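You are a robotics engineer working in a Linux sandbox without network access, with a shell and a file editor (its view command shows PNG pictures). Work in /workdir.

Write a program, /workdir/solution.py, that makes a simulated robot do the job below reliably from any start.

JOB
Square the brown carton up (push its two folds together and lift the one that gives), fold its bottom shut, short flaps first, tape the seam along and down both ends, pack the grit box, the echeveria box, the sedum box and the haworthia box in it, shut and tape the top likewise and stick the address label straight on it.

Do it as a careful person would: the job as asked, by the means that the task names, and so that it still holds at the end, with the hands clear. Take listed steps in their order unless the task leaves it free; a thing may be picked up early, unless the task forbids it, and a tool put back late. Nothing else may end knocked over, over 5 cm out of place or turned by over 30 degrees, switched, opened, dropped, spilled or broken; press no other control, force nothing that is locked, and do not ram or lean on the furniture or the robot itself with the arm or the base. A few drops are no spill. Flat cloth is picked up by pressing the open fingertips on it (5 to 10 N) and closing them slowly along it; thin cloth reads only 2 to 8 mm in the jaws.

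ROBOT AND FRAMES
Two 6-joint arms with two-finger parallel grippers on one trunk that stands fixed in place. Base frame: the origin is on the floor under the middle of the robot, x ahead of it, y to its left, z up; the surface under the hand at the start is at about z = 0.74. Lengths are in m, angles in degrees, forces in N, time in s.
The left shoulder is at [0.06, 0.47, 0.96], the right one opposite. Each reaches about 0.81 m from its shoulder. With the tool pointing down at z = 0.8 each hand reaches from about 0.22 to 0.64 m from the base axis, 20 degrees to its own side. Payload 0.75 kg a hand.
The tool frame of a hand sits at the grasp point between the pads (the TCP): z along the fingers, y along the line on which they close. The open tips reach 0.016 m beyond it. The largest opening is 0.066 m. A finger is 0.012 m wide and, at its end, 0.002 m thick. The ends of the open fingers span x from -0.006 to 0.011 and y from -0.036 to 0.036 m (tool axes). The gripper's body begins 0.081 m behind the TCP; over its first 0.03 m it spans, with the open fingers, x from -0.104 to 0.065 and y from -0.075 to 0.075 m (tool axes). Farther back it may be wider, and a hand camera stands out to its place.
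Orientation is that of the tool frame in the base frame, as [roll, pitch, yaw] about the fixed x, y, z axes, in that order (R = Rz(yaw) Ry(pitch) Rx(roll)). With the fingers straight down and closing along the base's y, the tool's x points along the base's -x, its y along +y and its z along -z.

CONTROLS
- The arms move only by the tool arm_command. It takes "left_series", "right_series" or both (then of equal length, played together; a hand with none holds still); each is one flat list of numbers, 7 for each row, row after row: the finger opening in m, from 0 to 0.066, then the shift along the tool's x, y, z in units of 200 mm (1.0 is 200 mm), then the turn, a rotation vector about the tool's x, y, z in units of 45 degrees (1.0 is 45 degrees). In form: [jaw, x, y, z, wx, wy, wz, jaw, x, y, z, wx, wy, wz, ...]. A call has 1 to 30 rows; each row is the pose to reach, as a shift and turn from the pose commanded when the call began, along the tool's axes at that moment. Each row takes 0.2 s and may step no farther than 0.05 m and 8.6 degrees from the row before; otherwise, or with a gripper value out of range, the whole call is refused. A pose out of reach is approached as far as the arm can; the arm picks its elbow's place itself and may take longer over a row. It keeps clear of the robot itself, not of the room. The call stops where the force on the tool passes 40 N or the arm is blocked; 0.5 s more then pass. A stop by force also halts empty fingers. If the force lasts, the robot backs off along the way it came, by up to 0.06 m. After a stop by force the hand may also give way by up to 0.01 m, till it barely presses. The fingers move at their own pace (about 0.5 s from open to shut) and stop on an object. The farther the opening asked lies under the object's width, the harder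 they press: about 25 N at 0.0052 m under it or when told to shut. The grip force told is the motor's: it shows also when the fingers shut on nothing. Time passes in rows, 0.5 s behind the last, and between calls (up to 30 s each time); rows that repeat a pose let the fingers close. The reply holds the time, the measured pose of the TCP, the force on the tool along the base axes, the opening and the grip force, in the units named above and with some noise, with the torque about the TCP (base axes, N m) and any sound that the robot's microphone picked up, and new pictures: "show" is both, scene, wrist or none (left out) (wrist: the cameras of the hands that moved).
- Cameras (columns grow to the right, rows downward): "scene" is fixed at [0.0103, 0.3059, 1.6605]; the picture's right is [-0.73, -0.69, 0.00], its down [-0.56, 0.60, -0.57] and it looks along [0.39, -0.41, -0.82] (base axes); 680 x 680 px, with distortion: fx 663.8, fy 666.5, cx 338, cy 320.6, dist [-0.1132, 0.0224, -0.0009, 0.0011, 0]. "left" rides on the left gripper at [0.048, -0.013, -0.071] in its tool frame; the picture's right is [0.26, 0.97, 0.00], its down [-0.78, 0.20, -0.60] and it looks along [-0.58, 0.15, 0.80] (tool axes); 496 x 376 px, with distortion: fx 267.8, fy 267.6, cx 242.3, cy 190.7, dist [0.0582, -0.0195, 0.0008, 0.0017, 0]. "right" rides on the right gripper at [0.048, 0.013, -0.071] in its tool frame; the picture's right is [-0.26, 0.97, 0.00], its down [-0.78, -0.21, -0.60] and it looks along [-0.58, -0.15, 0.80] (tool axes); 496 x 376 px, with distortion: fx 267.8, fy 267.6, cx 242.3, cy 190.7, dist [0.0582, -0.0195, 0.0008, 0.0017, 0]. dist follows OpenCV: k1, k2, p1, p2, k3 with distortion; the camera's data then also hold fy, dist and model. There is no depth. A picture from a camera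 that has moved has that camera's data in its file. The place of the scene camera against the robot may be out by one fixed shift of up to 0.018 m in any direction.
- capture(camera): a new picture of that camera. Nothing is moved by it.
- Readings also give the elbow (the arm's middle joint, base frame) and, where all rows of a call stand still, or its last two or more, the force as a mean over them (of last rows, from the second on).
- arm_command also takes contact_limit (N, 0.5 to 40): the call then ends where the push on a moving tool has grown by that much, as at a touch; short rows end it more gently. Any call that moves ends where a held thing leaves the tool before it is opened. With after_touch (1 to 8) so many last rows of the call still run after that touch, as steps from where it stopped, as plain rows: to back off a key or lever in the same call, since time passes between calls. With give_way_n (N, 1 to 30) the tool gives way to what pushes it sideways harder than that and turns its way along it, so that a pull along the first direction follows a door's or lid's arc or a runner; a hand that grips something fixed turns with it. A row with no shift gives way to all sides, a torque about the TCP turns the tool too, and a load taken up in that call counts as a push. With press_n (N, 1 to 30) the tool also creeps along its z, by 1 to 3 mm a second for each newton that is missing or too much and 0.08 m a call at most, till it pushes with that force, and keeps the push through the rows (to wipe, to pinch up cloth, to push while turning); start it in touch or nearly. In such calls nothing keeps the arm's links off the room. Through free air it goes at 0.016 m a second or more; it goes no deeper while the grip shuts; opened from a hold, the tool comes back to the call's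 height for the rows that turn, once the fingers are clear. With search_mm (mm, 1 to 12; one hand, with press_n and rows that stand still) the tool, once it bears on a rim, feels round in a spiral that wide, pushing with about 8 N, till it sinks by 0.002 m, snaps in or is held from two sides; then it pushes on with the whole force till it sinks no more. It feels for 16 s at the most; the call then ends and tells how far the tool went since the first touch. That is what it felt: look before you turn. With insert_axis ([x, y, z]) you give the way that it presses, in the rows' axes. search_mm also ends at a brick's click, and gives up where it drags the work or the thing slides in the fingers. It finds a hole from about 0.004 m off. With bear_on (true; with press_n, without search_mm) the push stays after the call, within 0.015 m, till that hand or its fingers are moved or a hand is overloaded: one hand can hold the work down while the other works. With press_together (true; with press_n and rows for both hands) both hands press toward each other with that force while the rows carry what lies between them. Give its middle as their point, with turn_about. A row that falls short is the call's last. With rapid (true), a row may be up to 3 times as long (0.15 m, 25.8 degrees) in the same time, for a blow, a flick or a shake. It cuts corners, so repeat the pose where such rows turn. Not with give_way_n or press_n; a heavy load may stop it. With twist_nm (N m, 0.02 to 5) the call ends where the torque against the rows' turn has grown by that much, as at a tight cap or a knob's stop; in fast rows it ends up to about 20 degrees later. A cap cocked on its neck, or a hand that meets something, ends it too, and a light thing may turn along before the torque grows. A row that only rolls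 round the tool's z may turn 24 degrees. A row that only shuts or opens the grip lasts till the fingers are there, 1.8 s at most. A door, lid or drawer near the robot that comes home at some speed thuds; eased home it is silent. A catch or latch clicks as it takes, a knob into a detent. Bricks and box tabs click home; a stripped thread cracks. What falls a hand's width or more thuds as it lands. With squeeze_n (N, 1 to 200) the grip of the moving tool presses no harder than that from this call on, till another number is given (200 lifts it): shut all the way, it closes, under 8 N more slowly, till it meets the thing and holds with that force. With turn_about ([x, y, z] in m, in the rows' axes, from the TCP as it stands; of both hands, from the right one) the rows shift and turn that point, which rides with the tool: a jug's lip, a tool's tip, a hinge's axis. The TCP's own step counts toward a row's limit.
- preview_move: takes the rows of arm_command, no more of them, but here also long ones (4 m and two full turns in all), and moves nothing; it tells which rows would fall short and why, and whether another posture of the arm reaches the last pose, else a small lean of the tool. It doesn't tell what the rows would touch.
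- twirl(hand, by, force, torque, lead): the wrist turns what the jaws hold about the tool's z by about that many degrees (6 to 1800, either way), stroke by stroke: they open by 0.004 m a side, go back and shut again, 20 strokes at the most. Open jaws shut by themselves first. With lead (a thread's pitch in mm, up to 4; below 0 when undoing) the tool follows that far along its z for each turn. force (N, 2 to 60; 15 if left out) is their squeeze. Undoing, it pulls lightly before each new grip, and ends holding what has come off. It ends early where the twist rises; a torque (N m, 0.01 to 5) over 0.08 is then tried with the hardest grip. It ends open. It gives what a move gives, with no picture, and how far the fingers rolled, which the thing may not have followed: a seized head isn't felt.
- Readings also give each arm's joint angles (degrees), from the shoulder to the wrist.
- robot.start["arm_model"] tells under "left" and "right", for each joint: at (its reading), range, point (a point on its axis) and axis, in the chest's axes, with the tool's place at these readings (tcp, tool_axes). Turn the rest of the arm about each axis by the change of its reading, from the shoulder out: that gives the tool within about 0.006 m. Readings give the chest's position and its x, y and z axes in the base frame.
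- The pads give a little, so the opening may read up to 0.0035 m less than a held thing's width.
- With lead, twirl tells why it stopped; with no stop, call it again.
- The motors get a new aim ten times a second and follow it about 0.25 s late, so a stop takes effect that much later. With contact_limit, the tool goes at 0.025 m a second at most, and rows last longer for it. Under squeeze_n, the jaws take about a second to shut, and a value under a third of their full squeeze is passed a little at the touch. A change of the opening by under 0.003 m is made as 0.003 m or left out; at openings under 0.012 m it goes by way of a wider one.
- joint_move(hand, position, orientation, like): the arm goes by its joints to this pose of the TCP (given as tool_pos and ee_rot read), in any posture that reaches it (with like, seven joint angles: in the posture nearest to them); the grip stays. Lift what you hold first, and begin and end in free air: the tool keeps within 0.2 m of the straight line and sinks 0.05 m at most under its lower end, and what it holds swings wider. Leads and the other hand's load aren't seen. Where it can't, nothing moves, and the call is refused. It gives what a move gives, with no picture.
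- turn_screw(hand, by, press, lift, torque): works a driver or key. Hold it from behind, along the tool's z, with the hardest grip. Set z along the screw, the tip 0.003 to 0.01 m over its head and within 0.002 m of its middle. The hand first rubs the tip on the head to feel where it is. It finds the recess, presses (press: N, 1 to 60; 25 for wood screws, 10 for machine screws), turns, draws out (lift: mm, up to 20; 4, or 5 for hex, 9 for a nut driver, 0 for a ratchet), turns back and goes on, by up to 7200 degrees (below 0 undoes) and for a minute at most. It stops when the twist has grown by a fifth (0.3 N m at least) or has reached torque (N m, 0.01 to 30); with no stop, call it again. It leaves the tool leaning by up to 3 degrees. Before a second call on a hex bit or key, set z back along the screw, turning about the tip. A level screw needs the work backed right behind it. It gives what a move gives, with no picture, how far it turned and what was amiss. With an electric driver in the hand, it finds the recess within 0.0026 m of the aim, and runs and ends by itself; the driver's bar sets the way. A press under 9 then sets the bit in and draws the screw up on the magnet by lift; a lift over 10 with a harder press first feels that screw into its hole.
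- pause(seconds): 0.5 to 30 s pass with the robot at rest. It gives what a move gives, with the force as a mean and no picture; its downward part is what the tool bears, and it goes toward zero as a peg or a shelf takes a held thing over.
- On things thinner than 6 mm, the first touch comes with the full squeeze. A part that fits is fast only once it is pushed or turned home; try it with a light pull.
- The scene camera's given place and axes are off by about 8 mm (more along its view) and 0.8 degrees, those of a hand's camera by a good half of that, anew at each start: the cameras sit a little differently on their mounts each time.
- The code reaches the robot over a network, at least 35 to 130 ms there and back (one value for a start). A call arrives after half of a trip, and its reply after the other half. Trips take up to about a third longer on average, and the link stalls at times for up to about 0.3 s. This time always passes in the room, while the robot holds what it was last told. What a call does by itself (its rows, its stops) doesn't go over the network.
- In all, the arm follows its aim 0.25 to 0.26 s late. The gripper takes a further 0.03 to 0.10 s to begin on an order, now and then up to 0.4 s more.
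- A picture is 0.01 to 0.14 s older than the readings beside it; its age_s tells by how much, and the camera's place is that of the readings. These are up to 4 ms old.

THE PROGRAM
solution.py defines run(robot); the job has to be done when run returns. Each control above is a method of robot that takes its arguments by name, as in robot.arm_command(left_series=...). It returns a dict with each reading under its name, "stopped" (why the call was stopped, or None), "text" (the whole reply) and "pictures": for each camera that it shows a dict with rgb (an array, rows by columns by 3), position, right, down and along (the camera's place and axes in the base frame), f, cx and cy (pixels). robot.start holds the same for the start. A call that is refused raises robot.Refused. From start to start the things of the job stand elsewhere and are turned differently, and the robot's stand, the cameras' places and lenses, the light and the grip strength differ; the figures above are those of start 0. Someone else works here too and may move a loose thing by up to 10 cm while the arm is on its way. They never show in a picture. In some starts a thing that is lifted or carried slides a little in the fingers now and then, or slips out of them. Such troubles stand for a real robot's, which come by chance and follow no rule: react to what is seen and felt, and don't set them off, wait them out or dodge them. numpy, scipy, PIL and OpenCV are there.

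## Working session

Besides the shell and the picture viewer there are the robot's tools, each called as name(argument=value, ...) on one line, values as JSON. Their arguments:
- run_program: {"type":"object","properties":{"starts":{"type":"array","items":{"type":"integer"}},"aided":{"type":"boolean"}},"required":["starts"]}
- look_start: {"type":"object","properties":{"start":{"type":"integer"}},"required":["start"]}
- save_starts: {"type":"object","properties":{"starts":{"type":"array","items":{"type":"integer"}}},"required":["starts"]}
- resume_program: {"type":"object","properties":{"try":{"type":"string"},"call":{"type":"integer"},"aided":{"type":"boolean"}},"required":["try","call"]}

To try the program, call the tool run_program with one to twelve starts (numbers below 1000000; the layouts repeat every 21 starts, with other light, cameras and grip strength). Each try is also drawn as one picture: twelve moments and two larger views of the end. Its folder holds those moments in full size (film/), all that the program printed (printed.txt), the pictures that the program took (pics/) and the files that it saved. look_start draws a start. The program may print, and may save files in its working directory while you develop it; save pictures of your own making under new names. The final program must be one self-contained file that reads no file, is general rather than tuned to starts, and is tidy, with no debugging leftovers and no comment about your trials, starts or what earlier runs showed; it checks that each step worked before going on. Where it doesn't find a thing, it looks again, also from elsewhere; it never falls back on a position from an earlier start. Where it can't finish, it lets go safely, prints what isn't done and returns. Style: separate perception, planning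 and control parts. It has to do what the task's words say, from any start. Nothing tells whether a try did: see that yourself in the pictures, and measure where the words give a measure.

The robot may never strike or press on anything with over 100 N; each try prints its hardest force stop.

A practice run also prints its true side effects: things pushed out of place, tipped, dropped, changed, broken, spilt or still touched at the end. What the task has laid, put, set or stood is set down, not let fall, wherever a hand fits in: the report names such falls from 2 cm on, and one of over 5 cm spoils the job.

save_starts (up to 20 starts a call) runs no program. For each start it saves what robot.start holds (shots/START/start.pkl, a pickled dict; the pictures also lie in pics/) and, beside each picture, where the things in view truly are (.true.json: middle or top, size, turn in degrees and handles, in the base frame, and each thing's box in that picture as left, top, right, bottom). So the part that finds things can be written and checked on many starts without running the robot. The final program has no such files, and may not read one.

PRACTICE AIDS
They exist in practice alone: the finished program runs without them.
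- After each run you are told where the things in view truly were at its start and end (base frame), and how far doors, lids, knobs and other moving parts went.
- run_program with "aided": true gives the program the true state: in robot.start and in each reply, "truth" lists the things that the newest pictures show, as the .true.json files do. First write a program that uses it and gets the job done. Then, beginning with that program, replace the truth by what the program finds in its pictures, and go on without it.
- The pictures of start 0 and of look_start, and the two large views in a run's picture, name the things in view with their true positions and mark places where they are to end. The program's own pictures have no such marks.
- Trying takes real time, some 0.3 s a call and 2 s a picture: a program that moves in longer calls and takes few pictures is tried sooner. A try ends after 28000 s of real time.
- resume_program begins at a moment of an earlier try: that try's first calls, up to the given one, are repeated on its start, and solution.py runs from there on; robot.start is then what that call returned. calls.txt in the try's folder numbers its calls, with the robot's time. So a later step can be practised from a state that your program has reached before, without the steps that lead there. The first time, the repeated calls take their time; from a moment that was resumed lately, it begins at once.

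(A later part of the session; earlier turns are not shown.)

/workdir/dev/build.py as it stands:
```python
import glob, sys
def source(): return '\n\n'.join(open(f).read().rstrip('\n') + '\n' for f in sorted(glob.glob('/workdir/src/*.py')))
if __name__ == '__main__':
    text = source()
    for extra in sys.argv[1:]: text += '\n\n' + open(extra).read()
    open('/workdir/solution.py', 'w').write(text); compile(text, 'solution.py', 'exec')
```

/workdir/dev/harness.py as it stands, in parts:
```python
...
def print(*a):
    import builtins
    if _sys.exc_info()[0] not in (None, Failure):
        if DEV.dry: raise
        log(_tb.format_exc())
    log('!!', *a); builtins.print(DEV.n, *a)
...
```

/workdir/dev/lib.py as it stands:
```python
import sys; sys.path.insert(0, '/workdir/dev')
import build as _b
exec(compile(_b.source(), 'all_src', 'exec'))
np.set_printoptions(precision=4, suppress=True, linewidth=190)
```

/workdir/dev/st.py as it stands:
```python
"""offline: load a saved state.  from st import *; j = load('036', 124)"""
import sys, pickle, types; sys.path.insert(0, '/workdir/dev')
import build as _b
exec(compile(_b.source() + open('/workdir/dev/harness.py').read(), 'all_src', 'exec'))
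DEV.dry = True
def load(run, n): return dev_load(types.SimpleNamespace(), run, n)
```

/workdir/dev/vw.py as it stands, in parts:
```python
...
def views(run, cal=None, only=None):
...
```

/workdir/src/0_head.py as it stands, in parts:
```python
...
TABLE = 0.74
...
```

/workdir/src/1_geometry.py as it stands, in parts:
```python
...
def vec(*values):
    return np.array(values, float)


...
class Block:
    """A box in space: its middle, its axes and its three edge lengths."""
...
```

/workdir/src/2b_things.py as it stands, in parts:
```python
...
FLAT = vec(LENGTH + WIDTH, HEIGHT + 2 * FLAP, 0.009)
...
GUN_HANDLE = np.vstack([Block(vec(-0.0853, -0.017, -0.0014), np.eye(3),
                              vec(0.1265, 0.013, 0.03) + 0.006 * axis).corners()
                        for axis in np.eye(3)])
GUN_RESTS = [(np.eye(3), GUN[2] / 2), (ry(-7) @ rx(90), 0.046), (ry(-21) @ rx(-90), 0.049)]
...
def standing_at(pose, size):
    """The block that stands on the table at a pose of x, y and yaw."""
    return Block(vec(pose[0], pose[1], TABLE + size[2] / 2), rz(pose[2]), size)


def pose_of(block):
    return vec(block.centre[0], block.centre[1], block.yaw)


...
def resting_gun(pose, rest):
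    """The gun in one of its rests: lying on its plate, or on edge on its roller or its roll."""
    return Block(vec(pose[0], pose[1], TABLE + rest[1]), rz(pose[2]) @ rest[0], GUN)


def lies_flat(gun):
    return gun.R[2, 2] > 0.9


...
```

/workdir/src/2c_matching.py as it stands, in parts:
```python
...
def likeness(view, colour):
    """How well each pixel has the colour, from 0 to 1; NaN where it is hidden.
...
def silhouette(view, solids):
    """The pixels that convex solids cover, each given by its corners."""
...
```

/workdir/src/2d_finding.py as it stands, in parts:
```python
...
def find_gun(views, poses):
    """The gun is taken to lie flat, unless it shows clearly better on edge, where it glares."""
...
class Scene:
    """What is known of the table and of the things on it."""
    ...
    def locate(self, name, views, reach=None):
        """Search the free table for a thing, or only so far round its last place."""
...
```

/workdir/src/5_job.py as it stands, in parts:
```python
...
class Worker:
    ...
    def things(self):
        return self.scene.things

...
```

run_program(starts=[5,12,19,76,97], aided=true)

```text
start 5: the program ran to its end; ended at 724 s after 714 calls; force stops 0; side effects: post gun on the floor; picture: runs/091_start5/film.png
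truly, at the start (base frame, m): grit box middle [0.529, 0.253, 0.756], turned 47.0 degrees; brown carton inside top [0.438, -0.105, 0.818], turned -90.0 degrees; echeveria box middle [0.355, 0.061, 0.76], turned -24.0 degrees; sedum box middle [0.396, 0.205, 0.76], turned 85.0 degrees; haworthia box middle [0.532, 0.089, 0.76], turned 101.0 degrees; address label middle [0.628, 0.12, 0.815], turned -90.0 degrees; brown carton left bottom flap middle [0.398, -0.07, 0.748], turned to 0.0 degrees (shut 90.0, open 0.0); brown carton front bottom flap middle [0.394, -0.105, 0.742], turned to 0.0 degrees (shut 90.0, open 0.0); label feeder middle [0.661, 0.12, 0.777], turned -90.0 degrees; brown carton left wall middle [0.48, -0.07, 0.748], turned to 2.0 degrees (shut 90.0, open 0.0); brown carton back bottom flap middle [0.394, -0.255, 0.751], turned to 0.0 degrees (shut 90.0, open 0.0); brown carton right bottom flap middle [0.397, -0.29, 0.744], turned to -0.0 degrees (shut 90.0, open 0.0); brown carton back wall middle [0.48, -0.255, 0.751], turned to 178.0 degrees (shut 90.0, open 0.0); brown carton left top flap middle [0.562, -0.07, 0.748], turned to 0.0 degrees (shut 90.0, open 0.0); brown carton front top flap middle [0.566, -0.105, 0.742], turned to 0.0 degrees (shut 90.0, open 0.0); brown carton right wall middle [0.48, -0.29, 0.744], turned to 2.0 degrees (shut 90.0, open 0.0)
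truly, at the end (base frame, m): brown carton middle [0.48, -0.105, 0.742], turned -90.0 degrees; grit box middle [0.529, 0.253, 0.756], turned 47.0 degrees; brown carton inside top [0.438, -0.105, 0.818], turned -90.0 degrees; echeveria box middle [0.355, 0.061, 0.76], turned -24.0 degrees; sedum box middle [0.396, 0.205, 0.76], turned 85.0 degrees; haworthia box middle [0.532, 0.089, 0.76], turned 101.0 degrees; address label middle [0.628, 0.12, 0.815], turned -90.0 degrees; brown carton right bottom flap middle [0.397, -0.29, 0.744], turned to -0.0 degrees (shut 90.0, open 0.0); brown carton back bottom flap middle [0.394, -0.255, 0.751], turned to 0.0 degrees (shut 90.0, open 0.0); brown carton right wall middle [0.48, -0.29, 0.744], turned to 2.0 degrees (shut 90.0, open 0.0); brown carton back wall middle [0.48, -0.255, 0.751], turned to 178.0 degrees (shut 90.0, open 0.0)
truly, parts that move: brown carton left bottom flap turns from 90 (shut) to 0 (open) degrees: 0 at the start, 0 to 0 on the way, 0 at the end; brown carton front bottom flap turns from 90 (shut) to 0 (open) degrees: 0 at the start, 0 to 0 on the way, 0 at the end; brown carton left wall turns from 90 (shut) to 0 (open) degrees: 2 at the start, 2 to 2 on the way, 2 at the end; brown carton back bottom flap turns from 90 (shut) to 0 (open) degrees: 0 at the start, 0 to 0 on the way, 0 at the end; brown carton right bottom flap turns from 90 (shut) to 0 (open) degrees: -0 at the start, -0 to -0 on the way, -0 at the end; brown carton back wall turns from 90 (shut) to 0 (open) degrees: 178 at the start, 178 to 178 on the way, 178 at the end; brown carton left top flap turns from 90 (shut) to 0 (open) degrees: 0 at the start, 0 to 0 on the way, 0 at the end; brown carton front top flap turns from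 90 (shut) to 0 (open) degrees: 0 at the start, 0 to 0 on the way, 0 at the end
153 ALL DONE
342 Could not see the tape gun home: the tape gun stands on edge.
524 Could not see the tape gun home: the tape gun stands on edge.
709 Could not see the tape gun home: the tape gun stands on edge.
714 GAVE UP at step 5
714 end at call 714 real 549 s

start 12: the program ran to its end; ended at 195 s after 177 calls; force stops 0; side effects: none; picture: runs/091_start12/film.png
truly, at the start (base frame, m): brown carton middle [0.49, -0.172, 0.742], turned -99.0 degrees; grit box middle [0.367, 0.151, 0.756], turned -27.0 degrees; brown carton inside top [0.449, -0.165, 0.818], turned -99.0 degrees; echeveria box middle [0.391, 0.046, 0.76], turned 121.0 degrees; sedum box middle [0.481, 0.239, 0.76], turned -19.0 degrees; haworthia box middle [0.533, 0.013, 0.76], turned 23.0 degrees; address label middle [0.629, 0.142, 0.815], turned -68.0 degrees; brown carton left bottom flap middle [0.415, -0.123, 0.748], turned to 0.0 degrees (shut 90.0, open 0.0); brown carton front bottom flap middle [0.405, -0.157, 0.742], turned to 0.0 degrees (shut 90.0, open 0.0); brown carton back bottom flap middle [0.381, -0.305, 0.751], turned to 0.0 degrees (shut 90.0, open 0.0); brown carton left wall middle [0.496, -0.137, 0.748], turned to 2.0 degrees (shut 90.0, open 0.0); brown carton right bottom flap middle [0.379, -0.341, 0.744], turned to -0.0 degrees (shut 90.0, open 0.0); label feeder middle [0.66, 0.155, 0.777], turned -68.0 degrees; brown carton back wall middle [0.466, -0.319, 0.751], turned to 178.0 degrees (shut 90.0, open 0.0); brown carton left top flap middle [0.578, -0.15, 0.748], turned to 0.0 degrees (shut 90.0, open 0.0)
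truly, at the end (base frame, m): brown carton inside top [0.449, -0.165, 0.818], turned -99.0 degrees; echeveria box middle [0.391, 0.046, 0.76], turned 121.0 degrees; sedum box middle [0.481, 0.239, 0.76], turned -19.0 degrees; haworthia box middle [0.533, 0.013, 0.76], turned 23.0 degrees; address label middle [0.629, 0.142, 0.815], turned -68.0 degrees; brown carton right bottom flap middle [0.379, -0.341, 0.744], turned to -0.0 degrees (shut 90.0, open 0.0); brown carton right wall middle [0.46, -0.354, 0.744], turned to 2.0 degrees (shut 90.0, open 0.0); brown carton back bottom flap middle [0.381, -0.305, 0.751], turned to 0.0 degrees (shut 90.0, open 0.0); brown carton back wall middle [0.466, -0.319, 0.751], turned to 178.0 degrees (shut 90.0, open 0.0); brown carton right top flap middle [0.542, -0.368, 0.744], turned to -0.0 degrees (shut 90.0, open 0.0); brown carton back top flap middle [0.551, -0.334, 0.751], turned to 0.0 degrees (shut 90.0, open 0.0); red tape gun middle [0.619, -0.617, 0.769], turned 70.0 degrees
truly, parts that move: brown carton left bottom flap turns from 90 (shut) to 0 (open) degrees: 0 at the start, 0 to 0 on the way, 0 at the end; brown carton front bottom flap turns from 90 (shut) to 0 (open) degrees: 0 at the start, 0 to 0 on the way, 0 at the end; brown carton back bottom flap turns from 90 (shut) to 0 (open) degrees: 0 at the start, 0 to 0 on the way, 0 at the end; brown carton left wall turns from 90 (shut) to 0 (open) degrees: 2 at the start, 2 to 2 on the way, 2 at the end; brown carton right bottom flap turns from 90 (shut) to 0 (open) degrees: -0 at the start, -0 to -0 on the way, -0 at the end; brown carton back wall turns from 90 (shut) to 0 (open) degrees: 178 at the start, 178 to 178 on the way, 178 at the end; brown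 carton left top flap turns from 90 (shut) to 0 (open) degrees: 0 at the start, 0 to 0 on the way, 0 at the end; brown carton right wall turns from 90 (shut) to 0 (open) degrees: 2 at the start, 2 to 2 on the way, 2 at the end
153 ALL DONE
176 ALL DONE
177 end at call 177 real 197 s

start 19: the program ran to its end; ended at 182 s after 161 calls; force stops 0; side effects: post gun is still touched; picture: runs/091_start19/film.png
truly, at the start (base frame, m): brown carton middle [0.48, -0.155, 0.742], turned -90.0 degrees; grit box middle [0.416, 0.211, 0.756], turned -53.0 degrees; brown carton inside top [0.438, -0.155, 0.818], turned -90.0 degrees; echeveria box middle [0.547, 0.202, 0.76], turned -17.0 degrees; sedum box middle [0.357, 0.067, 0.76], turned -28.0 degrees; haworthia box middle [0.499, 0.05, 0.76], turned 24.0 degrees; address label middle [0.628, 0.07, 0.815], turned -90.0 degrees; brown carton front bottom flap middle [0.394, -0.155, 0.742], turned to 0.0 degrees (shut 90.0, open 0.0); brown carton left bottom flap middle [0.398, -0.12, 0.748], turned to 0.0 degrees (shut 90.0, open 0.0); brown carton back bottom flap middle [0.394, -0.305, 0.751], turned to 0.0 degrees (shut 90.0, open 0.0); brown carton left wall middle [0.48, -0.12, 0.748], turned to 2.0 degrees (shut 90.0, open 0.0); brown carton back wall middle [0.48, -0.305, 0.751], turned to 178.0 degrees (shut 90.0, open 0.0); brown carton right bottom flap middle [0.397, -0.34, 0.744], turned to -0.0 degrees (shut 90.0, open 0.0); brown carton right wall middle [0.48, -0.34, 0.744], turned to 2.0 degrees (shut 90.0, open 0.0); brown carton left top flap middle [0.562, -0.12, 0.748], turned to 0.0 degrees (shut 90.0, open 0.0); brown carton front top flap middle [0.566, -0.155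, 0.742], turned to 0.0 degrees (shut 90.0, open 0.0)
truly, at the end (base frame, m): grit box middle [0.416, 0.211, 0.756], turned -53.0 degrees; brown carton inside top [0.438, -0.155, 0.818], turned -90.0 degrees; echeveria box middle [0.547, 0.202, 0.76], turned -17.0 degrees; sedum box middle [0.357, 0.067, 0.76], turned -28.0 degrees; haworthia box middle [0.499, 0.05, 0.76], turned 24.0 degrees; address label middle [0.628, 0.07, 0.815], turned -90.0 degrees; red tape gun middle [0.519, -0.557, 0.769], turned 10.0 degrees; brown carton right wall middle [0.48, -0.34, 0.744], turned to 2.0 degrees (shut 90.0, open 0.0); brown carton right top flap middle [0.562, -0.34, 0.744], turned to -0.0 degrees (shut 90.0, open 0.0); brown carton back wall middle [0.48, -0.305, 0.751], turned to 178.0 degrees (shut 90.0, open 0.0); brown carton back top flap middle [0.566, -0.305, 0.751], turned to 0.0 degrees (shut 90.0, open 0.0); brown carton back bottom flap middle [0.394, -0.305, 0.751], turned to 0.0 degrees (shut 90.0, open 0.0); brown carton front top flap middle [0.566, -0.155, 0.742], turned to 0.0 degrees (shut 90.0, open 0.0); brown carton front bottom flap middle [0.394, -0.155, 0.742], turned to 0.0 degrees (shut 90.0, open 0.0)
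truly, parts that move: brown carton front bottom flap turns from 90 (shut) to 0 (open) degrees: 0 at the start, 0 to 0 on the way, 0 at the end; brown carton left bottom flap turns from 90 (shut) to 0 (open) degrees: 0 at the start, 0 to 0 on the way, 0 at the end; brown carton back bottom flap turns from 90 (shut) to 0 (open) degrees: 0 at the start, 0 to 0 on the way, 0 at the end; brown carton left wall turns from 90 (shut) to 0 (open) degrees: 2 at the start, 2 to 2 on the way, 2 at the end; brown carton back wall turns from 90 (shut) to 0 (open) degrees: 178 at the start, 178 to 178 on the way, 178 at the end; brown carton right bottom flap turns from 90 (shut) to 0 (open) degrees: -0 at the start, -0 to -0 on the way, -0 at the end; brown carton right wall turns from 90 (shut) to 0 (open) degrees: 2 at the start, 2 to 2 on the way, 2 at the end; brown carton left top flap turns from 90 (shut) to 0 (open) degrees: 0 at the start, 0 to 0 on the way, 0 at the end
153 ALL DONE
161 FAILED in find the things Failure('the right arm cannot reach [ 0.474 -0.585  0.836]')
161 end at call 161 real 184 s

start 76: the program ran to its end; ended at 469 s after 444 calls; force stops 0; side effects: none; picture: runs/091_start76/film.png
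truly, at the start (base frame, m): brown carton middle [0.43, -0.155, 0.742], turned -90.0 degrees; grit box middle [0.615, -0.047, 0.756], turned 151.0 degrees; brown carton inside top [0.388, -0.155, 0.818], turned -90.0 degrees; echeveria box middle [0.28, 0.183, 0.76], turned 100.0 degrees; sedum box middle [0.469, 0.041, 0.76], turned 115.0 degrees; haworthia box middle [0.427, 0.211, 0.76], turned -160.0 degrees; address label middle [0.578, 0.07, 0.815], turned -90.0 degrees; brown carton left bottom flap middle [0.348, -0.12, 0.748], turned to 0.0 degrees (shut 90.0, open 0.0); brown carton front bottom flap middle [0.344, -0.155, 0.742], turned to 0.0 degrees (shut 90.0, open 0.0); brown carton left wall middle [0.43, -0.12, 0.748], turned to 2.0 degrees (shut 90.0, open 0.0); brown carton back bottom flap middle [0.344, -0.305, 0.751], turned to 0.0 degrees (shut 90.0, open 0.0); brown carton left top flap middle [0.512, -0.12, 0.748], turned to 0.0 degrees (shut 90.0, open 0.0); brown carton back wall middle [0.43, -0.305, 0.751], turned to 178.0 degrees (shut 90.0, open 0.0); brown carton front top flap middle [0.516, -0.155, 0.742], turned to 0.0 degrees (shut 90.0, open 0.0); brown carton right bottom flap middle [0.347, -0.34, 0.744], turned to -0.0 degrees (shut 90.0, open 0.0); label feeder middle [0.611, 0.07, 0.777], turned -90.0 degrees
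truly, at the end (base frame, m): grit box middle [0.417, 0.116, 0.756], turned -175.0 degrees; brown carton inside top [0.385, -0.155, 0.819], turned -89.0 degrees; echeveria box middle [0.28, 0.183, 0.76], turned 100.0 degrees; sedum box middle [0.347, 0.295, 0.76], turned 105.0 degrees; haworthia box middle [0.427, 0.211, 0.76], turned -160.0 degrees; address label middle [0.578, 0.07, 0.815], turned -90.0 degrees; red tape gun middle [0.469, -0.556, 0.769], turned 10.0 degrees; brown carton right wall middle [0.432, -0.339, 0.744], turned to 2.0 degrees (shut 90.0, open 0.0); brown carton back bottom flap middle [0.345, -0.306, 0.751], turned to 0.0 degrees (shut 90.0, open 0.0); brown carton back wall middle [0.431, -0.304, 0.751], turned to 178.0 degrees (shut 90.0, open 0.0); brown carton right top flap middle [0.515, -0.337, 0.744], turned to -0.0 degrees (shut 90.0, open 0.0); brown carton back top flap middle [0.518, -0.302, 0.751], turned to 0.0 degrees (shut 90.0, open 0.0)
truly, parts that move: brown carton left bottom flap turns from 90 (shut) to 0 (open) degrees: 0 at the start, 0 to 0.4 on the way, 0.3 at the end; brown carton front bottom flap turns from 90 (shut) to 0 (open) degrees: 0 at the start, 0 to 0.1 on the way, 0.1 at the end; brown carton left wall turns from 90 (shut) to 0 (open) degrees: 2 at the start, 2 to 2 on the way, 2 at the end; brown carton back bottom flap turns from 90 (shut) to 0 (open) degrees: 0 at the start, 0 to 0 on the way, 0 at the end; brown carton left top flap turns from 90 (shut) to 0 (open) degrees: 0 at the start, 0 to 0.5 on the way, 0.4 at the end; brown carton back wall turns from 90 (shut) to 0 (open) degrees: 178 at the start, 178 to 178 on the way, 178 at the end; brown carton front top flap turns from 90 (shut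) to 0 (open) degrees: 0 at the start, -0.1 to 0 on the way, -0 at the end; brown carton right bottom flap turns from 90 (shut) to 0 (open) degrees: -0 at the start, -0 to -0 on the way, -0 at the end
287 Could not square the carton up: the right arm was stopped on its way: stopped (right hand): the held thing left the tool; the commanded pose is now the measured one.
356 Could not square the carton up: the right arm was stopped on its way: stopped (right hand): the held thing left the tool; the commanded pose is now the measured one.
436 Could not square the carton up: the left arm was stopped on its way: stopped (left hand): the held thing left the tool; the commanded pose is now the measured one.
444 GAVE UP at step 1
444 end at call 444 real 405 s

start 97: the program ran to its end; ended at 1139 s after 905 calls; force stops 0; side effects: none; picture: runs/091_start97/film.png
truly, at the start (base frame, m): brown carton middle [0.43, -0.155, 0.742], turned -90.0 degrees; grit box middle [0.615, -0.047, 0.756], turned 151.0 degrees; brown carton inside top [0.388, -0.155, 0.818], turned -90.0 degrees; echeveria box middle [0.28, 0.183, 0.76], turned 100.0 degrees; sedum box middle [0.469, 0.041, 0.76], turned 115.0 degrees; haworthia box middle [0.427, 0.211, 0.76], turned -160.0 degrees; address label middle [0.578, 0.07, 0.815], turned -90.0 degrees; brown carton front bottom flap middle [0.344, -0.155, 0.742], turned to 0.0 degrees (shut 90.0, open 0.0); brown carton back bottom flap middle [0.344, -0.305, 0.751], turned to 0.0 degrees (shut 90.0, open 0.0); brown carton left bottom flap middle [0.348, -0.12, 0.748], turned to 0.0 degrees (shut 90.0, open 0.0); brown carton back wall middle [0.43, -0.305, 0.751], turned to 178.0 degrees (shut 90.0,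 open 0.0); brown carton left wall middle [0.43, -0.12, 0.748], turned to 2.0 degrees (shut 90.0, open 0.0); brown carton right bottom flap middle [0.347, -0.34, 0.744], turned to -0.0 degrees (shut 90.0, open 0.0); brown carton right wall middle [0.43, -0.34, 0.744], turned to 2.0 degrees (shut 90.0, open 0.0); brown carton front top flap middle [0.516, -0.155, 0.742], turned to 0.0 degrees (shut 90.0, open 0.0); brown carton back top flap middle [0.516, -0.305, 0.751], turned to 0.0 degrees (shut 90.0, open 0.0)
truly, at the end (base frame, m): brown carton middle [0.469, -0.093, 0.79], turned -45.0 degrees; grit box middle [0.477, -0.154, 0.763], turned 137.0 degrees; brown carton inside top [0.414, -0.147, 0.748], turned -45.0 degrees; echeveria box middle [0.408, -0.069, 0.767], turned 135.0 degrees; sedum box middle [0.431, -0.197, 0.767], turned -45.0 degrees; haworthia box middle [0.362, -0.125, 0.767], turned -47.0 degrees; address label middle [0.578, 0.07, 0.815], turned -90.0 degrees; brown carton left top flap middle [0.334, -0.066, 0.872], turned to 1.2 degrees (shut 90.0, open 0.0); brown carton back top flap middle [0.337, -0.215, 0.866], turned to -42.7 degrees (shut 90.0, open 0.0); brown carton front top flap middle [0.479, -0.083, 0.874], turned to -21.3 degrees (shut 90.0, open 0.0); brown carton right top flap middle [0.491, -0.224, 0.872], turned to -0.0 degrees (shut 90.0, open 0.0); brown carton back wall middle [0.355, -0.196, 0.79], turned to 87.6 degrees (shut 90.0, open 0.0); brown carton left wall middle [0.334, -0.065, 0.79], turned to 92.4 degrees (shut 90.0, open 0.0); brown carton right wall middle [0.491, -0.224, 0.79], turned to 92.4 degrees (shut 90.0, open 0.0); brown carton back bottom flap middle [0.382, -0.169, 0.742], turned to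 90.1 degrees (shut 90.0, open 0.0); brown carton left bottom flap middle [0.359, -0.093, 0.746], turned to 89.8 degrees (shut 90.0, open 0.0)
truly, parts that move: brown carton front bottom flap turns from 90 (shut) to 0 (open) degrees: 0 at the start, -0.5 to 90.3 on the way, 90.1 at the end; brown carton back bottom flap turns from 90 (shut) to 0 (open) degrees: 0 at the start, -3.5 to 90.3 on the way, 90.1 at the end; brown carton left bottom flap turns from 90 (shut) to 0 (open) degrees: 0 at the start, 0 to 133.3 on the way, 89.8 at the end; brown carton back wall turns from 90 (shut) to 0 (open) degrees: 178 at the start, 45 to 178 on the way, 87.6 at the end; brown carton left wall turns from 90 (shut) to 0 (open) degrees: 2 at the start, 2 to 135 on the way, 92.4 at the end; brown carton right bottom flap turns from 90 (shut) to 0 (open) degrees: -0 at the start, -0 to 133 on the way, 89.8 at the end; brown carton right wall turns from 90 (shut) to 0 (open) degrees: 2 at the start, 2 to 135 on the way, 92.4 at the end; brown carton front top flap turns from 90 (shut) to 0 (open) degrees: 0 at the start, -41.7 to 3.8 on the way, -21.3 at the end
754 Could not pack the sedum box: a move was stopped: stopped in row 6 (left hand): the held thing left the tool; the commanded pose is now the measured one.
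905 ALL DONE
905 end at call 905 real 1062 s
```

```bash
cd /workdir; grep -v "^[0-9]*    see\|ODD" runs/091_start5/log.txt | sed -n 8,60p | cut -c1-150; echo; grep "MOVED\|!!\|best_\|ODD\|put_box\|take_box\|draw_out" runs/091_start76/log.txt | cut -c1-175 | sed 's/| \[.*//' | head -70
```

```text
163 trial R e[-2 -1 -6] F[-2 -2 0] w22 | [480 -180 746] -90 Z[1.0 0.0 0.0] bbf=0 fbf=0 lbf=0? lw=2? rbf=0
164    MOVED red tape gun [0.507, -0.541, 0.8] 8.0 -> [0.491, -0.526, 0.789] 18.0 tilt 90 since 163 hand 0.05
165 let_go R e[-1 0 -3] F[-2 0 0] w66 | [480 -180 746] -90 Z[1.0 0.0 0.0] bbf=0 fbf=0? lbf=0? lw=2? rbf=0
166    MOVED red tape gun [0.491, -0.526, 0.789] 18.0 -> [0.464, -0.497, 0.843] 24.0 tilt 89 since 165 hand 0.12
167 let_go R e[-1 0 -4] F[2 2 -10] w66 | [480 -180 746] -90 Z[1.0 0.0 0.0] bbf=0 fbf=0 lbf=0? lw=2? rbf=0
168    MOVED red tape gun [0.464, -0.497, 0.843] 24.0 -> [0.414, -0.609, 0.907] -15.0 tilt 86 since 167 hand 0.19
169    MOVED red tape gun [0.414, -0.609, 0.907] -15.0 -> [0.302, -0.493, 0.78] -33.0 tilt 119 since 168 hand 0.12
170 == TEST 0 2
170 == 5 see the tape gun home t=189
174    find_gun [505 -333] 137.5 up 0.00 0.99 sure 1.93 true [[0.302, -0.493, 0.78], -33.0, 119] 0.4s
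180 fetch_gun R e[1 3 2] F[0 0 1] w0 | [480 -180 746] -90 Z[1.0 0.0 0.0] bbf=0 fbf=0 lbf=0 lw=2 rbf=0
182 fetch_gun R e[1 3 2] F[1 0 1] w0 | [480 -180 746] -90 Z[1.0 0.0 0.0] bbf=0 fbf=0 lbf=0 lw=2 rbf=0
184 fetch_gun R e[1 0 0] F[4 2 -1] w0 | [480 -180 746] -90 Z[1.0 0.0 0.0] bbf=0 fbf=0 lbf=0 lw=2 rbf=0
186 let_go R e[1 0 0] F[3 2 -2] w0 | [480 -180 746] -90 Z[1.0 0.0 0.0] bbf=0 fbf=0 lbf=0 lw=2 rbf=0
188 let_go R e[1 -1 -2] F[0 -1 -4] w0 | [480 -180 746] -90 Z[1.0 0.0 0.0] bbf=0 fbf=0 lbf=0 lw=2 rbf=0
199    find_gun [583 -105] 49.5 up 1.00 0.00 sure 0.00 true [[0.302, -0.493, 0.78], -33.0, 119] 0.8s
230    find_gun [374 -282] 43.5 up 0.00 -0.93 sure 1.83 true [[0.302, -0.493, 0.78], -33.0, 119] 2.2s
235 fetch_gun R e[1 1 1] F[1 0 2] w0 | [480 -180 746] -90 Z[1.0 0.0 0.0] bbf=0 fbf=0 lbf=0 lw=2 rbf=0
237 fetch_gun R e[0 1 0] F[1 0 2] w0 | [480 -180 746] -90 Z[1.0 0.0 0.0] bbf=0 fbf=0 lbf=0 lw=2 rbf=0
239 fetch_gun R e[0 2 1] F[-6 -2 1] w0 | [480 -180 746] -90 Z[1.0 0.0 0.0] bbf=0 fbf=0 lbf=0 lw=2 rbf=0
241 let_go R e[0 2 1] F[-5 -2 1] w0 | [480 -180 746] -90 Z[1.0 0.0 0.0] bbf=0 fbf=0 lbf=0 lw=2 rbf=0
243 let_go R e[-4 -1 -1] F[-1 0 -2] w0 | [480 -180 746] -90 Z[1.0 0.0 0.0] bbf=0 fbf=0 lbf=0 lw=2 rbf=0
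254    find_gun [343 -18] -93.0 up 0.00 -0.93 sure 0.62 true [[0.302, -0.493, 0.78], -33.0, 119] 0.5s
285    find_gun [362 -246] -13.0 up 0.00 -0.93 sure 0.97 true [[0.302, -0.493, 0.78], -33.0, 119] 2.1s
314    find_gun [257 3] 97.2 up 0.00 -0.93 sure 0.99 true [[0.302, -0.493, 0.78], -33.0, 119] 2.4s
342    find_gun [283 274] -125.8 up 0.00 0.99 sure 1.70 true [[0.302, -0.493, 0.78], -33.0, 119] 2.4s
342 !! Could not see the tape gun home: the tape gun stands on edge.
361    find_gun [1145 959] 52.5 up 1.00 0.00 sure -0.55 true [[0.302, -0.493, 0.78], -33.0, 119] 0.9s
391    find_gun [365 -242] -0.0 up 0.00 -0.93 sure 0.96 true [[0.302, -0.493, 0.78], -33.0, 119] 2.0s
420    find_gun [375 -280] 50.0 up 0.00 -0.93 sure 1.85 true [[0.302, -0.493, 0.78], -33.0, 119] 2.2s
425 fetch_gun R e[0 2 1] F[1 0 3] w0 | [480 -180 746] -90 Z[1.0 0.0 0.0] bbf=0 fbf=0 lbf=0 lw=2 rbf=0
427 fetch_gun R e[0 2 1] F[1 1 2] w0 | [480 -180 746] -90 Z[1.0 0.0 0.0] bbf=0 fbf=0 lbf=0 lw=2 rbf=0
429 fetch_gun R e[-1 2 1] F[-5 -2 1] w0 | [480 -180 746] -90 Z[1.0 0.0 0.0] bbf=0 fbf=0 lbf=0 lw=2 rbf=0
431 let_go R e[-1 2 1] F[-3 -3 0] w0 | [480 -180 746] -90 Z[1.0 0.0 0.0] bbf=0 fbf=0 lbf=0 lw=2 rbf=0
433 let_go R e[-2 1 -2] F[-1 1 -3] w0 | [480 -180 746] -90 Z[1.0 0.0 0.0] bbf=0 fbf=0 lbf=0 lw=2 rbf=0
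444    find_gun [381 -66] -111.0 up 0.00 -0.93 sure 1.16 true [[0.302, -0.493, 0.78], -33.0, 119] 0.4s
453 fetch_gun R e[2 1 4] F[0 1 3] w0 | [480 -180 746] -90 Z[1.0 0.0 0.0] bbf=0 fbf=0 lbf=0 lw=2 rbf=0
455 fetch_gun R e[2 1 4] F[1 0 2] w0 | [480 -180 746] -90 Z[1.0 0.0 0.0] bbf=0 fbf=0 lbf=0 lw=2 rbf=0
457 fetch_gun R e[0 0 -2] F[5 6 -2] w0 | [480 -180 746] -90 Z[1.0 0.0 0.0] bbf=0 fbf=0 lbf=0 lw=2 rbf=0
459 let_go R e[0 0 -1] F[4 5 -2] w0 | [480 -180 746] -90 Z[1.0 0.0 0.0] bbf=0 fbf=0 lbf=0 lw=2 rbf=0
461 let_go R e[-1 -1 -3] F[-1 -1 -3] w0 | [480 -180 746] -90 Z[1.0 0.0 0.0] bbf=0 fbf=0 lbf=0 lw=2 rbf=0
471    find_gun [477 -18] -135.5 up 0.00 0.99 sure -0.20 true [[0.302, -0.493, 0.78], -33.0, 119] 0.8s
500    find_gun [371 -210] -33.8 up 0.00 -0.93 sure 1.05 true [[0.302, -0.493, 0.78], -33.0, 119] 2.3s
505 fetch_gun R e[0 3 4] F[2 1 1] w0 | [480 -180 746] -90 Z[1.0 0.0 0.0] bbf=0 fbf=0 lbf=0 lw=2 rbf=0
507 fetch_gun R e[-1 2 2] F[1 1 1] w0 | [480 -180 746] -90 Z[1.0 0.0 0.0] bbf=0 fbf=0 lbf=0 lw=2 rbf=0
509 fetch_gun R e[0 1 0] F[4 4 -1] w0 | [480 -180 746] -90 Z[1.0 0.0 0.0] bbf=0 fbf=0 lbf=0 lw=2 rbf=0
511 let_go R e[0 1 -1] F[3 3 -2] w0 | [480 -180 746] -90 Z[1.0 0.0 0.0] bbf=0 fbf=0 lbf=0 lw=2 rbf=0
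513 let_go R e[-2 0 -2] F[-1 0 -4] w0 | [480 -180 746] -90 Z[1.0 0.0 0.0] bbf=0 fbf=0 lbf=0 lw=2 rbf=0
524    find_gun [356 -48] -77.0 up 0.00 0.99 sure 1.01 true [[0.302, -0.493, 0.78], -33.0, 119] 0.5s
524 !! Could not see the tape gun home: the tape gun stands on edge.
545    find_gun [374 -67] -51.3 up 0.00 -0.93 sure 0.35 true [[0.302, -0.493, 0.78], -33.0, 119] 1.0s
574    find_gun [369 -286] 41.5 up 0.00 -0.93 sure 1.81 true [[0.302, -0.493, 0.78], -33.0, 119] 2.3s
579 fetch_gun R e[1 1 2] F[0 0 1] w0 | [480 -180 746] -90 Z[1.0 0.0 0.0] bbf=0 fbf=0 lbf=0 lw=2 rbf=0

154    best_drawing left [472 36] 114.4 -> [413 46] 114.4 tool [ 0.18 -0.19 -0.97] 4.2s
162 draw_out L e[-2 -4 2] F[-6 6 1] w18 
163    MOVED sedum box [0.469, 0.041, 0.76] 115.0 -> [0.416, 0.056, 0.76] 115.0 tilt 0 since 162 hand 0.06
164 draw_out L e[4 0 2] F[5 -4 -1] w18 
166 draw_out L e[-1 1 -4] F[3 -3 -1] w18 
176    best_transfer left Grasp(turn=180, lean=0, tilt=0, offset=np.float64(-0.0)) to [350 290] 105.0 0.3s
188 take_box L e[1 0 1] F[0 0 3] w49 
189    MOVED sedum box [0.416, 0.056, 0.76] 115.0 -> [0.417, 0.055, 0.833] 115.0 tilt 0 since 188 hand 0.09
190 take_box L e[1 0 -1] F[0 0 -4] w49 
191    MOVED sedum box [0.417, 0.055, 0.833] 115.0 -> [0.409, 0.172, 0.843] 110.0 tilt 0 since 190 hand 0.12
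192    MOVED sedum box [0.409, 0.172, 0.843] 110.0 -> [0.348, 0.293, 0.836] 105.0 tilt 0 since 191 hand 0.13
194 put_box L e[1 -1 2] F[3 -2 -1] w49 
195    MOVED sedum box [0.348, 0.293, 0.836] 105.0 -> [0.347, 0.295, 0.761] 105.0 tilt 0 since 194 hand 0.06
196 put_box L e[0 0 3] F[0 -1 1] w49 
244    best_drawing right [617 -52] 150.8 -> [617 -262] 150.8 tool [ 0.57  0.42 -0.71] 0.5s
254    MOVED grit box [0.615, -0.047, 0.756] 151.0 -> [0.623, -0.146, 0.756] 148.0 tilt 0 since 253 hand 0.05
255 draw_out R e[1 -1 4] F[-7 -5 2] w18 
256    MOVED grit box [0.623, -0.146, 0.756] 148.0 -> [0.649, -0.191, 0.756] 155.0 tilt 0 since 255 hand 0.03
257    MOVED grit box [0.649, -0.191, 0.756] 155.0 -> [0.663, -0.207, 0.756] 171.0 tilt 0 since 256 hand 0.09
258 draw_out R e[-3 -1 -6] F[2 1 -4] w18 
260 draw_out R e[0 2 -3] F[5 0 -5] w18 
271    best_transfer None 0.3s
271    best_transfer right Grasp(turn=0, lean=-30, tilt=0, offset=np.float64(0.018)) to [380 80] -150.0 0.5s
284 take_box R e[3 3 4] F[-3 -2 2] w44 
285    MOVED grit box [0.663, -0.204, 0.756] 170.0 -> [0.653, -0.207, 0.821] 170.0 tilt 0 since 284 hand 0.09
286 take_box R e[0 -1 -4] F[7 5 -4] w44 
287    MOVED grit box [0.653, -0.206, 0.821] 170.0 -> [0.566, -0.096, 0.762] 176.0 tilt 9 since 286 hand 0.20
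287    ODD joint_move {'stopped': 'stopped (right hand): the held thing left the tool; the commanded pose is now the measured one', 'stopped (right hand)': 'the held thing lef
287 !! Could not square the carton up: the right arm was stopped on its way: stopped (right hand): the held thing left the tool; the commanded pose is now the measured one.
305    best_transfer None 0.3s
305    best_transfer right Grasp(turn=0, lean=-30, tilt=0, offset=np.float64(0.018)) to [380 80] -150.0 0.4s
323    best_transfer None 0.3s
323    best_transfer right Grasp(turn=12, lean=-30, tilt=0, offset=np.int64(0)) to [350 80] -150.0 0.3s
340    best_transfer None 0.3s
340    best_transfer right Grasp(turn=0, lean=-30, tilt=0, offset=np.int64(0)) to [380 80] -150.0 0.3s
353 take_box R e[3 3 4] F[1 0 1] w45 
354    MOVED grit box [0.568, -0.091, 0.762] 175.0 -> [0.559, -0.095, 0.825] 175.0 tilt 9 since 353 hand 0.08
355 take_box R e[2 -1 -5] F[5 4 -4] w45 
356    MOVED grit box [0.559, -0.095, 0.825] 175.0 -> [0.402, 0.094, 0.756] -160.0 tilt 0 since 355 hand 0.29
356    ODD joint_move {'stopped': 'stopped (right hand): the held thing left the tool; the commanded pose is now the measured one', 'heard': 'thud', 'stopped (right hand)': 't
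356 !! Could not square the carton up: the right arm was stopped on its way: stopped (right hand): the held thing left the tool; the commanded pose is now the measured one.
374    best_transfer None 0.3s
374    best_transfer right Grasp(turn=0, lean=-30, tilt=0, offset=np.int64(0)) to [380 80] -150.0 0.3s
422    best_transfer left Grasp(turn=0, lean=0, tilt=0, offset=np.float64(-0.0)) to [500 290] -30.0 0.4s
433 take_box L e[-2 -2 0] F[-1 0 4] w44 
434    MOVED grit box [0.402, 0.094, 0.756] -160.0 -> [0.401, 0.095, 0.828] -160.0 tilt 0 since 433 hand 0.09
435 take_box L e[-3 -1 -3] F[1 -1 -5] w44 
436    MOVED grit box [0.401, 0.095, 0.828] -160.0 -> [0.417, 0.116, 0.756] -175.0 tilt 0 since 435 hand 0.06
436    ODD joint_move {'stopped': 'stopped (left hand): the held thing left the tool; the commanded pose is now the measured one', 'stopped (left hand)': 'the held thing left 
436 !! Could not square the carton up: the left arm was stopped on its way: stopped (left hand): the held thing left the tool; the commanded pose is now the measured one.
444 !! GAVE UP at step 1
444 !! end at call 444 real 405 s
```

```bash
cd /workdir; grep "MOVED grit\|!!\|best_\|ODD\|draw_out" runs/091_start97/log.txt | cut -c1-135 | sed 's/| \[.*//' | head -32; grep "find_gun\|MOVED\|fetch" runs/091_start12/log.txt | cut -c1-140
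cat > tmp/g3.py <<'E'
from vw import *
import lib, sys, time
G = find_gun.__globals__; _f = G['fit_gun']
def spy(views, *a, **k):
    r = _f(views, *a, **k); g = r[0]
    if not lies_flat(g):
        n = sum(((np.nan_to_num(likeness(v, 'red')) > 0.5) & (silhouette(v, [g.centre + GUN_HANDLE @ g.R.T]) > 0)).sum() for v in views)
        m = sum((v.free & (silhouette(v, [g.centre + GUN_HANDLE @ g.R.T]) > 0)).sum() for v in views)
        print('      ', np.round(pose_of(r[0]), 3), np.round(r[0].R[2, 1:], 2), 'sure %.2f score %.0f' % r[1:], len(views), 'red', n, 'of', m)
    return r
G['fit_gun'] = spy
for run, sets in (('091_start5', ((170, 174, 0.13), (199, 230, None), (314, 342, None), (391, 420, None))), ('089_start5', ((212, 216, 0.13), (216, 244, None), (244, 273, None), (273, 301, None)))):
    V = views(run, only=lambda m: any(a < m['n'] <= b for a, b, _ in sets) and not m['quick'])
    s = Scene(); s.table = Block(vec(0.3 + 0.35, -0.2, TABLE - 0.5), np.eye(3), vec(0.7, 1.2, 1))
    s.things['gun'] = resting_gun((0.516, -0.504, 11), GUN_RESTS[0]); s.things['flat'] = standing_at((0.48, -0.18, -90), FLAT)
    for a, b, reach in sets:
        W = [v for v in V if a < v.meta['n'] <= b]; t = time.time()
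        g, sure = s.locate('gun', W, reach); print(a, b, len(W), np.round(pose_of(g), 3), np.round(g.R[2, 1:], 2), '%.2f' % sure, '%.1fs' % (time.time() - t))
E
./py tmp/g3.py
```

```text
152    best_drawing left [472 37] 114.0 -> [413 47] 114.0 tool [ 0.18 -0.19 -0.97] 2.5s
160 draw_out L e[-4 -4 3] F[-5 5 2] w18 
162 draw_out L e[4 2 2] F[2 -4 -1] w18 
164 draw_out L e[-1 3 -6] F[1 -1 -3] w18 
174    best_transfer left Grasp(turn=180, lean=0, tilt=0, offset=np.float64(-0.0)) to [350 290] 105.0 0.3s
221    best_drawing right [619 -51] 150.4 -> [619 -261] 150.4 tool [ 0.57  0.42 -0.71] 0.5s
232 draw_out R e[0 0 4] F[-7 -5 2] w18 
233    MOVED grit box [0.615, -0.047, 0.756] 151.0 -> [0.61, -0.135, 0.756] 147.0 tilt 0 since 232 hand 0.11
234    MOVED grit box [0.61, -0.135, 0.756] 147.0 -> [0.615, -0.245, 0.756] 146.0 tilt 0 since 233 hand 0.13
235 draw_out R e[-1 5 3] F[3 2 -2] w18 
237 draw_out R e[-1 1 -4] F[5 2 -5] w18 
248    best_transfer None 0.3s
248    best_transfer right Grasp(turn=0, lean=-20, tilt=0, offset=np.int64(0)) to [350 20] 165.0 0.4s
262    MOVED grit box [0.618, -0.242, 0.756] 147.0 -> [0.609, -0.242, 0.824] 146.0 tilt 1 since 261 hand 0.09
264    MOVED grit box [0.609, -0.242, 0.824] 146.0 -> [0.325, 0.031, 0.823] 166.0 tilt 1 since 263 hand 0.39
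267    MOVED grit box [0.325, 0.031, 0.823] 166.0 -> [0.345, 0.024, 0.756] 166.0 tilt 0 since 266 hand 0.06
272    best_transfer left Grasp(turn=180, lean=0, tilt=0, offset=np.float64(-0.0)) to [500 290] 150.0 0.4s
288    MOVED grit box [0.345, 0.024, 0.756] 166.0 -> [0.345, 0.024, 0.825] 166.0 tilt 1 since 287 hand 0.08
290    MOVED grit box [0.345, 0.024, 0.825] 166.0 -> [0.451, 0.152, 0.829] 159.0 tilt 0 since 289 hand 0.17
291    MOVED grit box [0.451, 0.152, 0.829] 159.0 -> [0.5, 0.296, 0.829] 151.0 tilt 0 since 290 hand 0.15
294    MOVED grit box [0.499, 0.295, 0.829] 151.0 -> [0.5, 0.295, 0.756] 150.0 tilt 0 since 293 hand 0.06
479    ODD arm_command {'heard': 'rip, rip'}
484    ODD arm_command {'heard': 'rip, rip'}
488    ODD arm_command {'heard': 'rip, rip, rip, rip'}
489    ODD arm_command {'heard': 'rip, rip'}
493    ODD arm_command {'heard': 'rip'}
495    ODD arm_command {'heard': 'snap'}
614    best_transfer left Grasp(turn=180, lean=0, tilt=0, offset=np.float64(-0.0)) to [320 40] -150.0 0.3s
626    MOVED grit box [0.499, 0.295, 0.756] 151.0 -> [0.499, 0.296, 0.828] 150.0 tilt 0 since 625 hand 0.09
628    MOVED grit box [0.499, 0.296, 0.829] 150.0 -> [0.436, 0.149, 0.861] -180.0 tilt 4 since 627 hand 0.17
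629    MOVED grit box [0.436, 0.149, 0.861] -180.0 -> [0.323, 0.03, 0.898] -150.0 tilt 7 since 628 hand 0.17
630    MOVED grit box [0.323, 0.03, 0.898] -150.0 -> [0.317, 0.04, 0.833] -150.0 tilt 0 since 629 hand 0.05
153    find_gun [592 -587] 19.0 up 1.00 0.00 sure 1.71 true [[0.591, -0.587, 0.769], 18.0, 0] 2.4s
164    MOVED red tape gun [0.591, -0.586, 0.769] 18.0 -> [0.567, -0.602, 0.806] 36.0 tilt 76 since 163 hand 0.08
166    MOVED red tape gun [0.567, -0.602, 0.806] 36.0 -> [0.561, -0.598, 0.789] 47.0 tilt 90 since 165 hand 0.04
168    MOVED red tape gun [0.561, -0.598, 0.789] 47.0 -> [0.537, -0.59, 0.827] 42.0 tilt 89 since 167 hand 0.12
170    MOVED red tape gun [0.537, -0.59, 0.827] 42.0 -> [0.564, -0.536, 0.85] 54.0 tilt 53 since 169 hand 0.08
171    MOVED red tape gun [0.564, -0.536, 0.85] 54.0 -> [0.619, -0.617, 0.769] 70.0 tilt 0 since 170 hand 0.16
176    find_gun [621 -618] 70.5 up 1.00 0.00 sure 1.74 true [[0.619, -0.617, 0.769], 70.0, 0] 0.2s
0        [  0.506  -0.33  141.   ] [0.99 0.  ] sure 1.97 score 5250 1 red 0 of 737
0        [ 0.451 -0.36  82.5  ] [-0.93  0.  ] sure 0.98 score 4526 2 red 0 of 3858
0 170 174 2 [  0.506  -0.33  141.   ] [0.99 0.  ] 1.97 0.5s
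0        [   0.277    0.291 -122.5  ] [0.99 0.  ] sure 1.62 score 2099 1 red 0 of 1240
0        [  0.372  -0.214 -60.   ] [-0.93  0.  ] sure 1.00 score 1922 2 red 0 of 2047
0 199 230 7 [   0.277    0.291 -122.5  ] [0.99 0.  ] 1.62 2.6s
0        [   0.285    0.281 -126.5  ] [0.99 0.  ] sure 1.72 score 2120 1 red 0 of 1259
0        [ 0.335 -0.117 21.   ] [-0.93  0.  ] sure 0.11 score 395 3 red 0 of 2647
0 314 342 7 [   0.285    0.281 -126.5  ] [0.99 0.  ] 1.72 2.5s
0        [   0.285    0.281 -126.5  ] [0.99 0.  ] sure 1.72 score 2120 1 red 0 of 1259
0        [  0.364  -0.244 -15.25 ] [-0.93  0.  ] sure 0.97 score 2133 1 red 0 of 2668
0 391 420 7 [  0.364  -0.244 -15.25 ] [-0.93  0.  ] 0.97 2.4s
0        [  0.379  -0.605 -64.5  ] [0.99 0.  ] sure 1.11 score 2081 1 red 762 of 2283
0        [  0.359  -0.567 -65.25 ] [-0.93  0.  ] sure 1.63 score 3749 1 red 793 of 1091
0 212 216 2 [  0.359  -0.567 -65.25 ] [-0.93  0.  ] 1.63 0.4s
0        [  0.368  -0.584 -65.   ] [0.99 0.  ] sure 1.29 score 7178 2 red 3078 of 7305
0        [  0.359  -0.565 -65.5  ] [-0.93  0.  ] sure 1.61 score 11275 2 red 3429 of 6798
0 216 244 7 [  0.359  -0.565 -65.5  ] [-0.93  0.  ] 1.61 2.3s
0        [  0.374  -0.592 -65.5  ] [0.99 0.  ] sure 0.95 score 2076 1 red 533 of 2288
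0        [  0.36   -0.565 -66.25 ] [-0.93  0.  ] sure 1.28 score 6615 2 red 799 of 2038
0 244 273 7 [  0.36   -0.565 -66.25 ] [-0.93  0.  ] 1.28 2.5s
0        [  0.359  -0.567 -64.5  ] [0.99 0.  ] sure 1.33 score 7167 2 red 6126 of 10491
0        [  0.36   -0.566 -65.5  ] [-0.93  0.  ] sure 1.42 score 9508 2 red 6499 of 11191
0 273 301 7 [  0.36   -0.566 -65.5  ] [-0.93  0.  ] 1.42 2.5s
```

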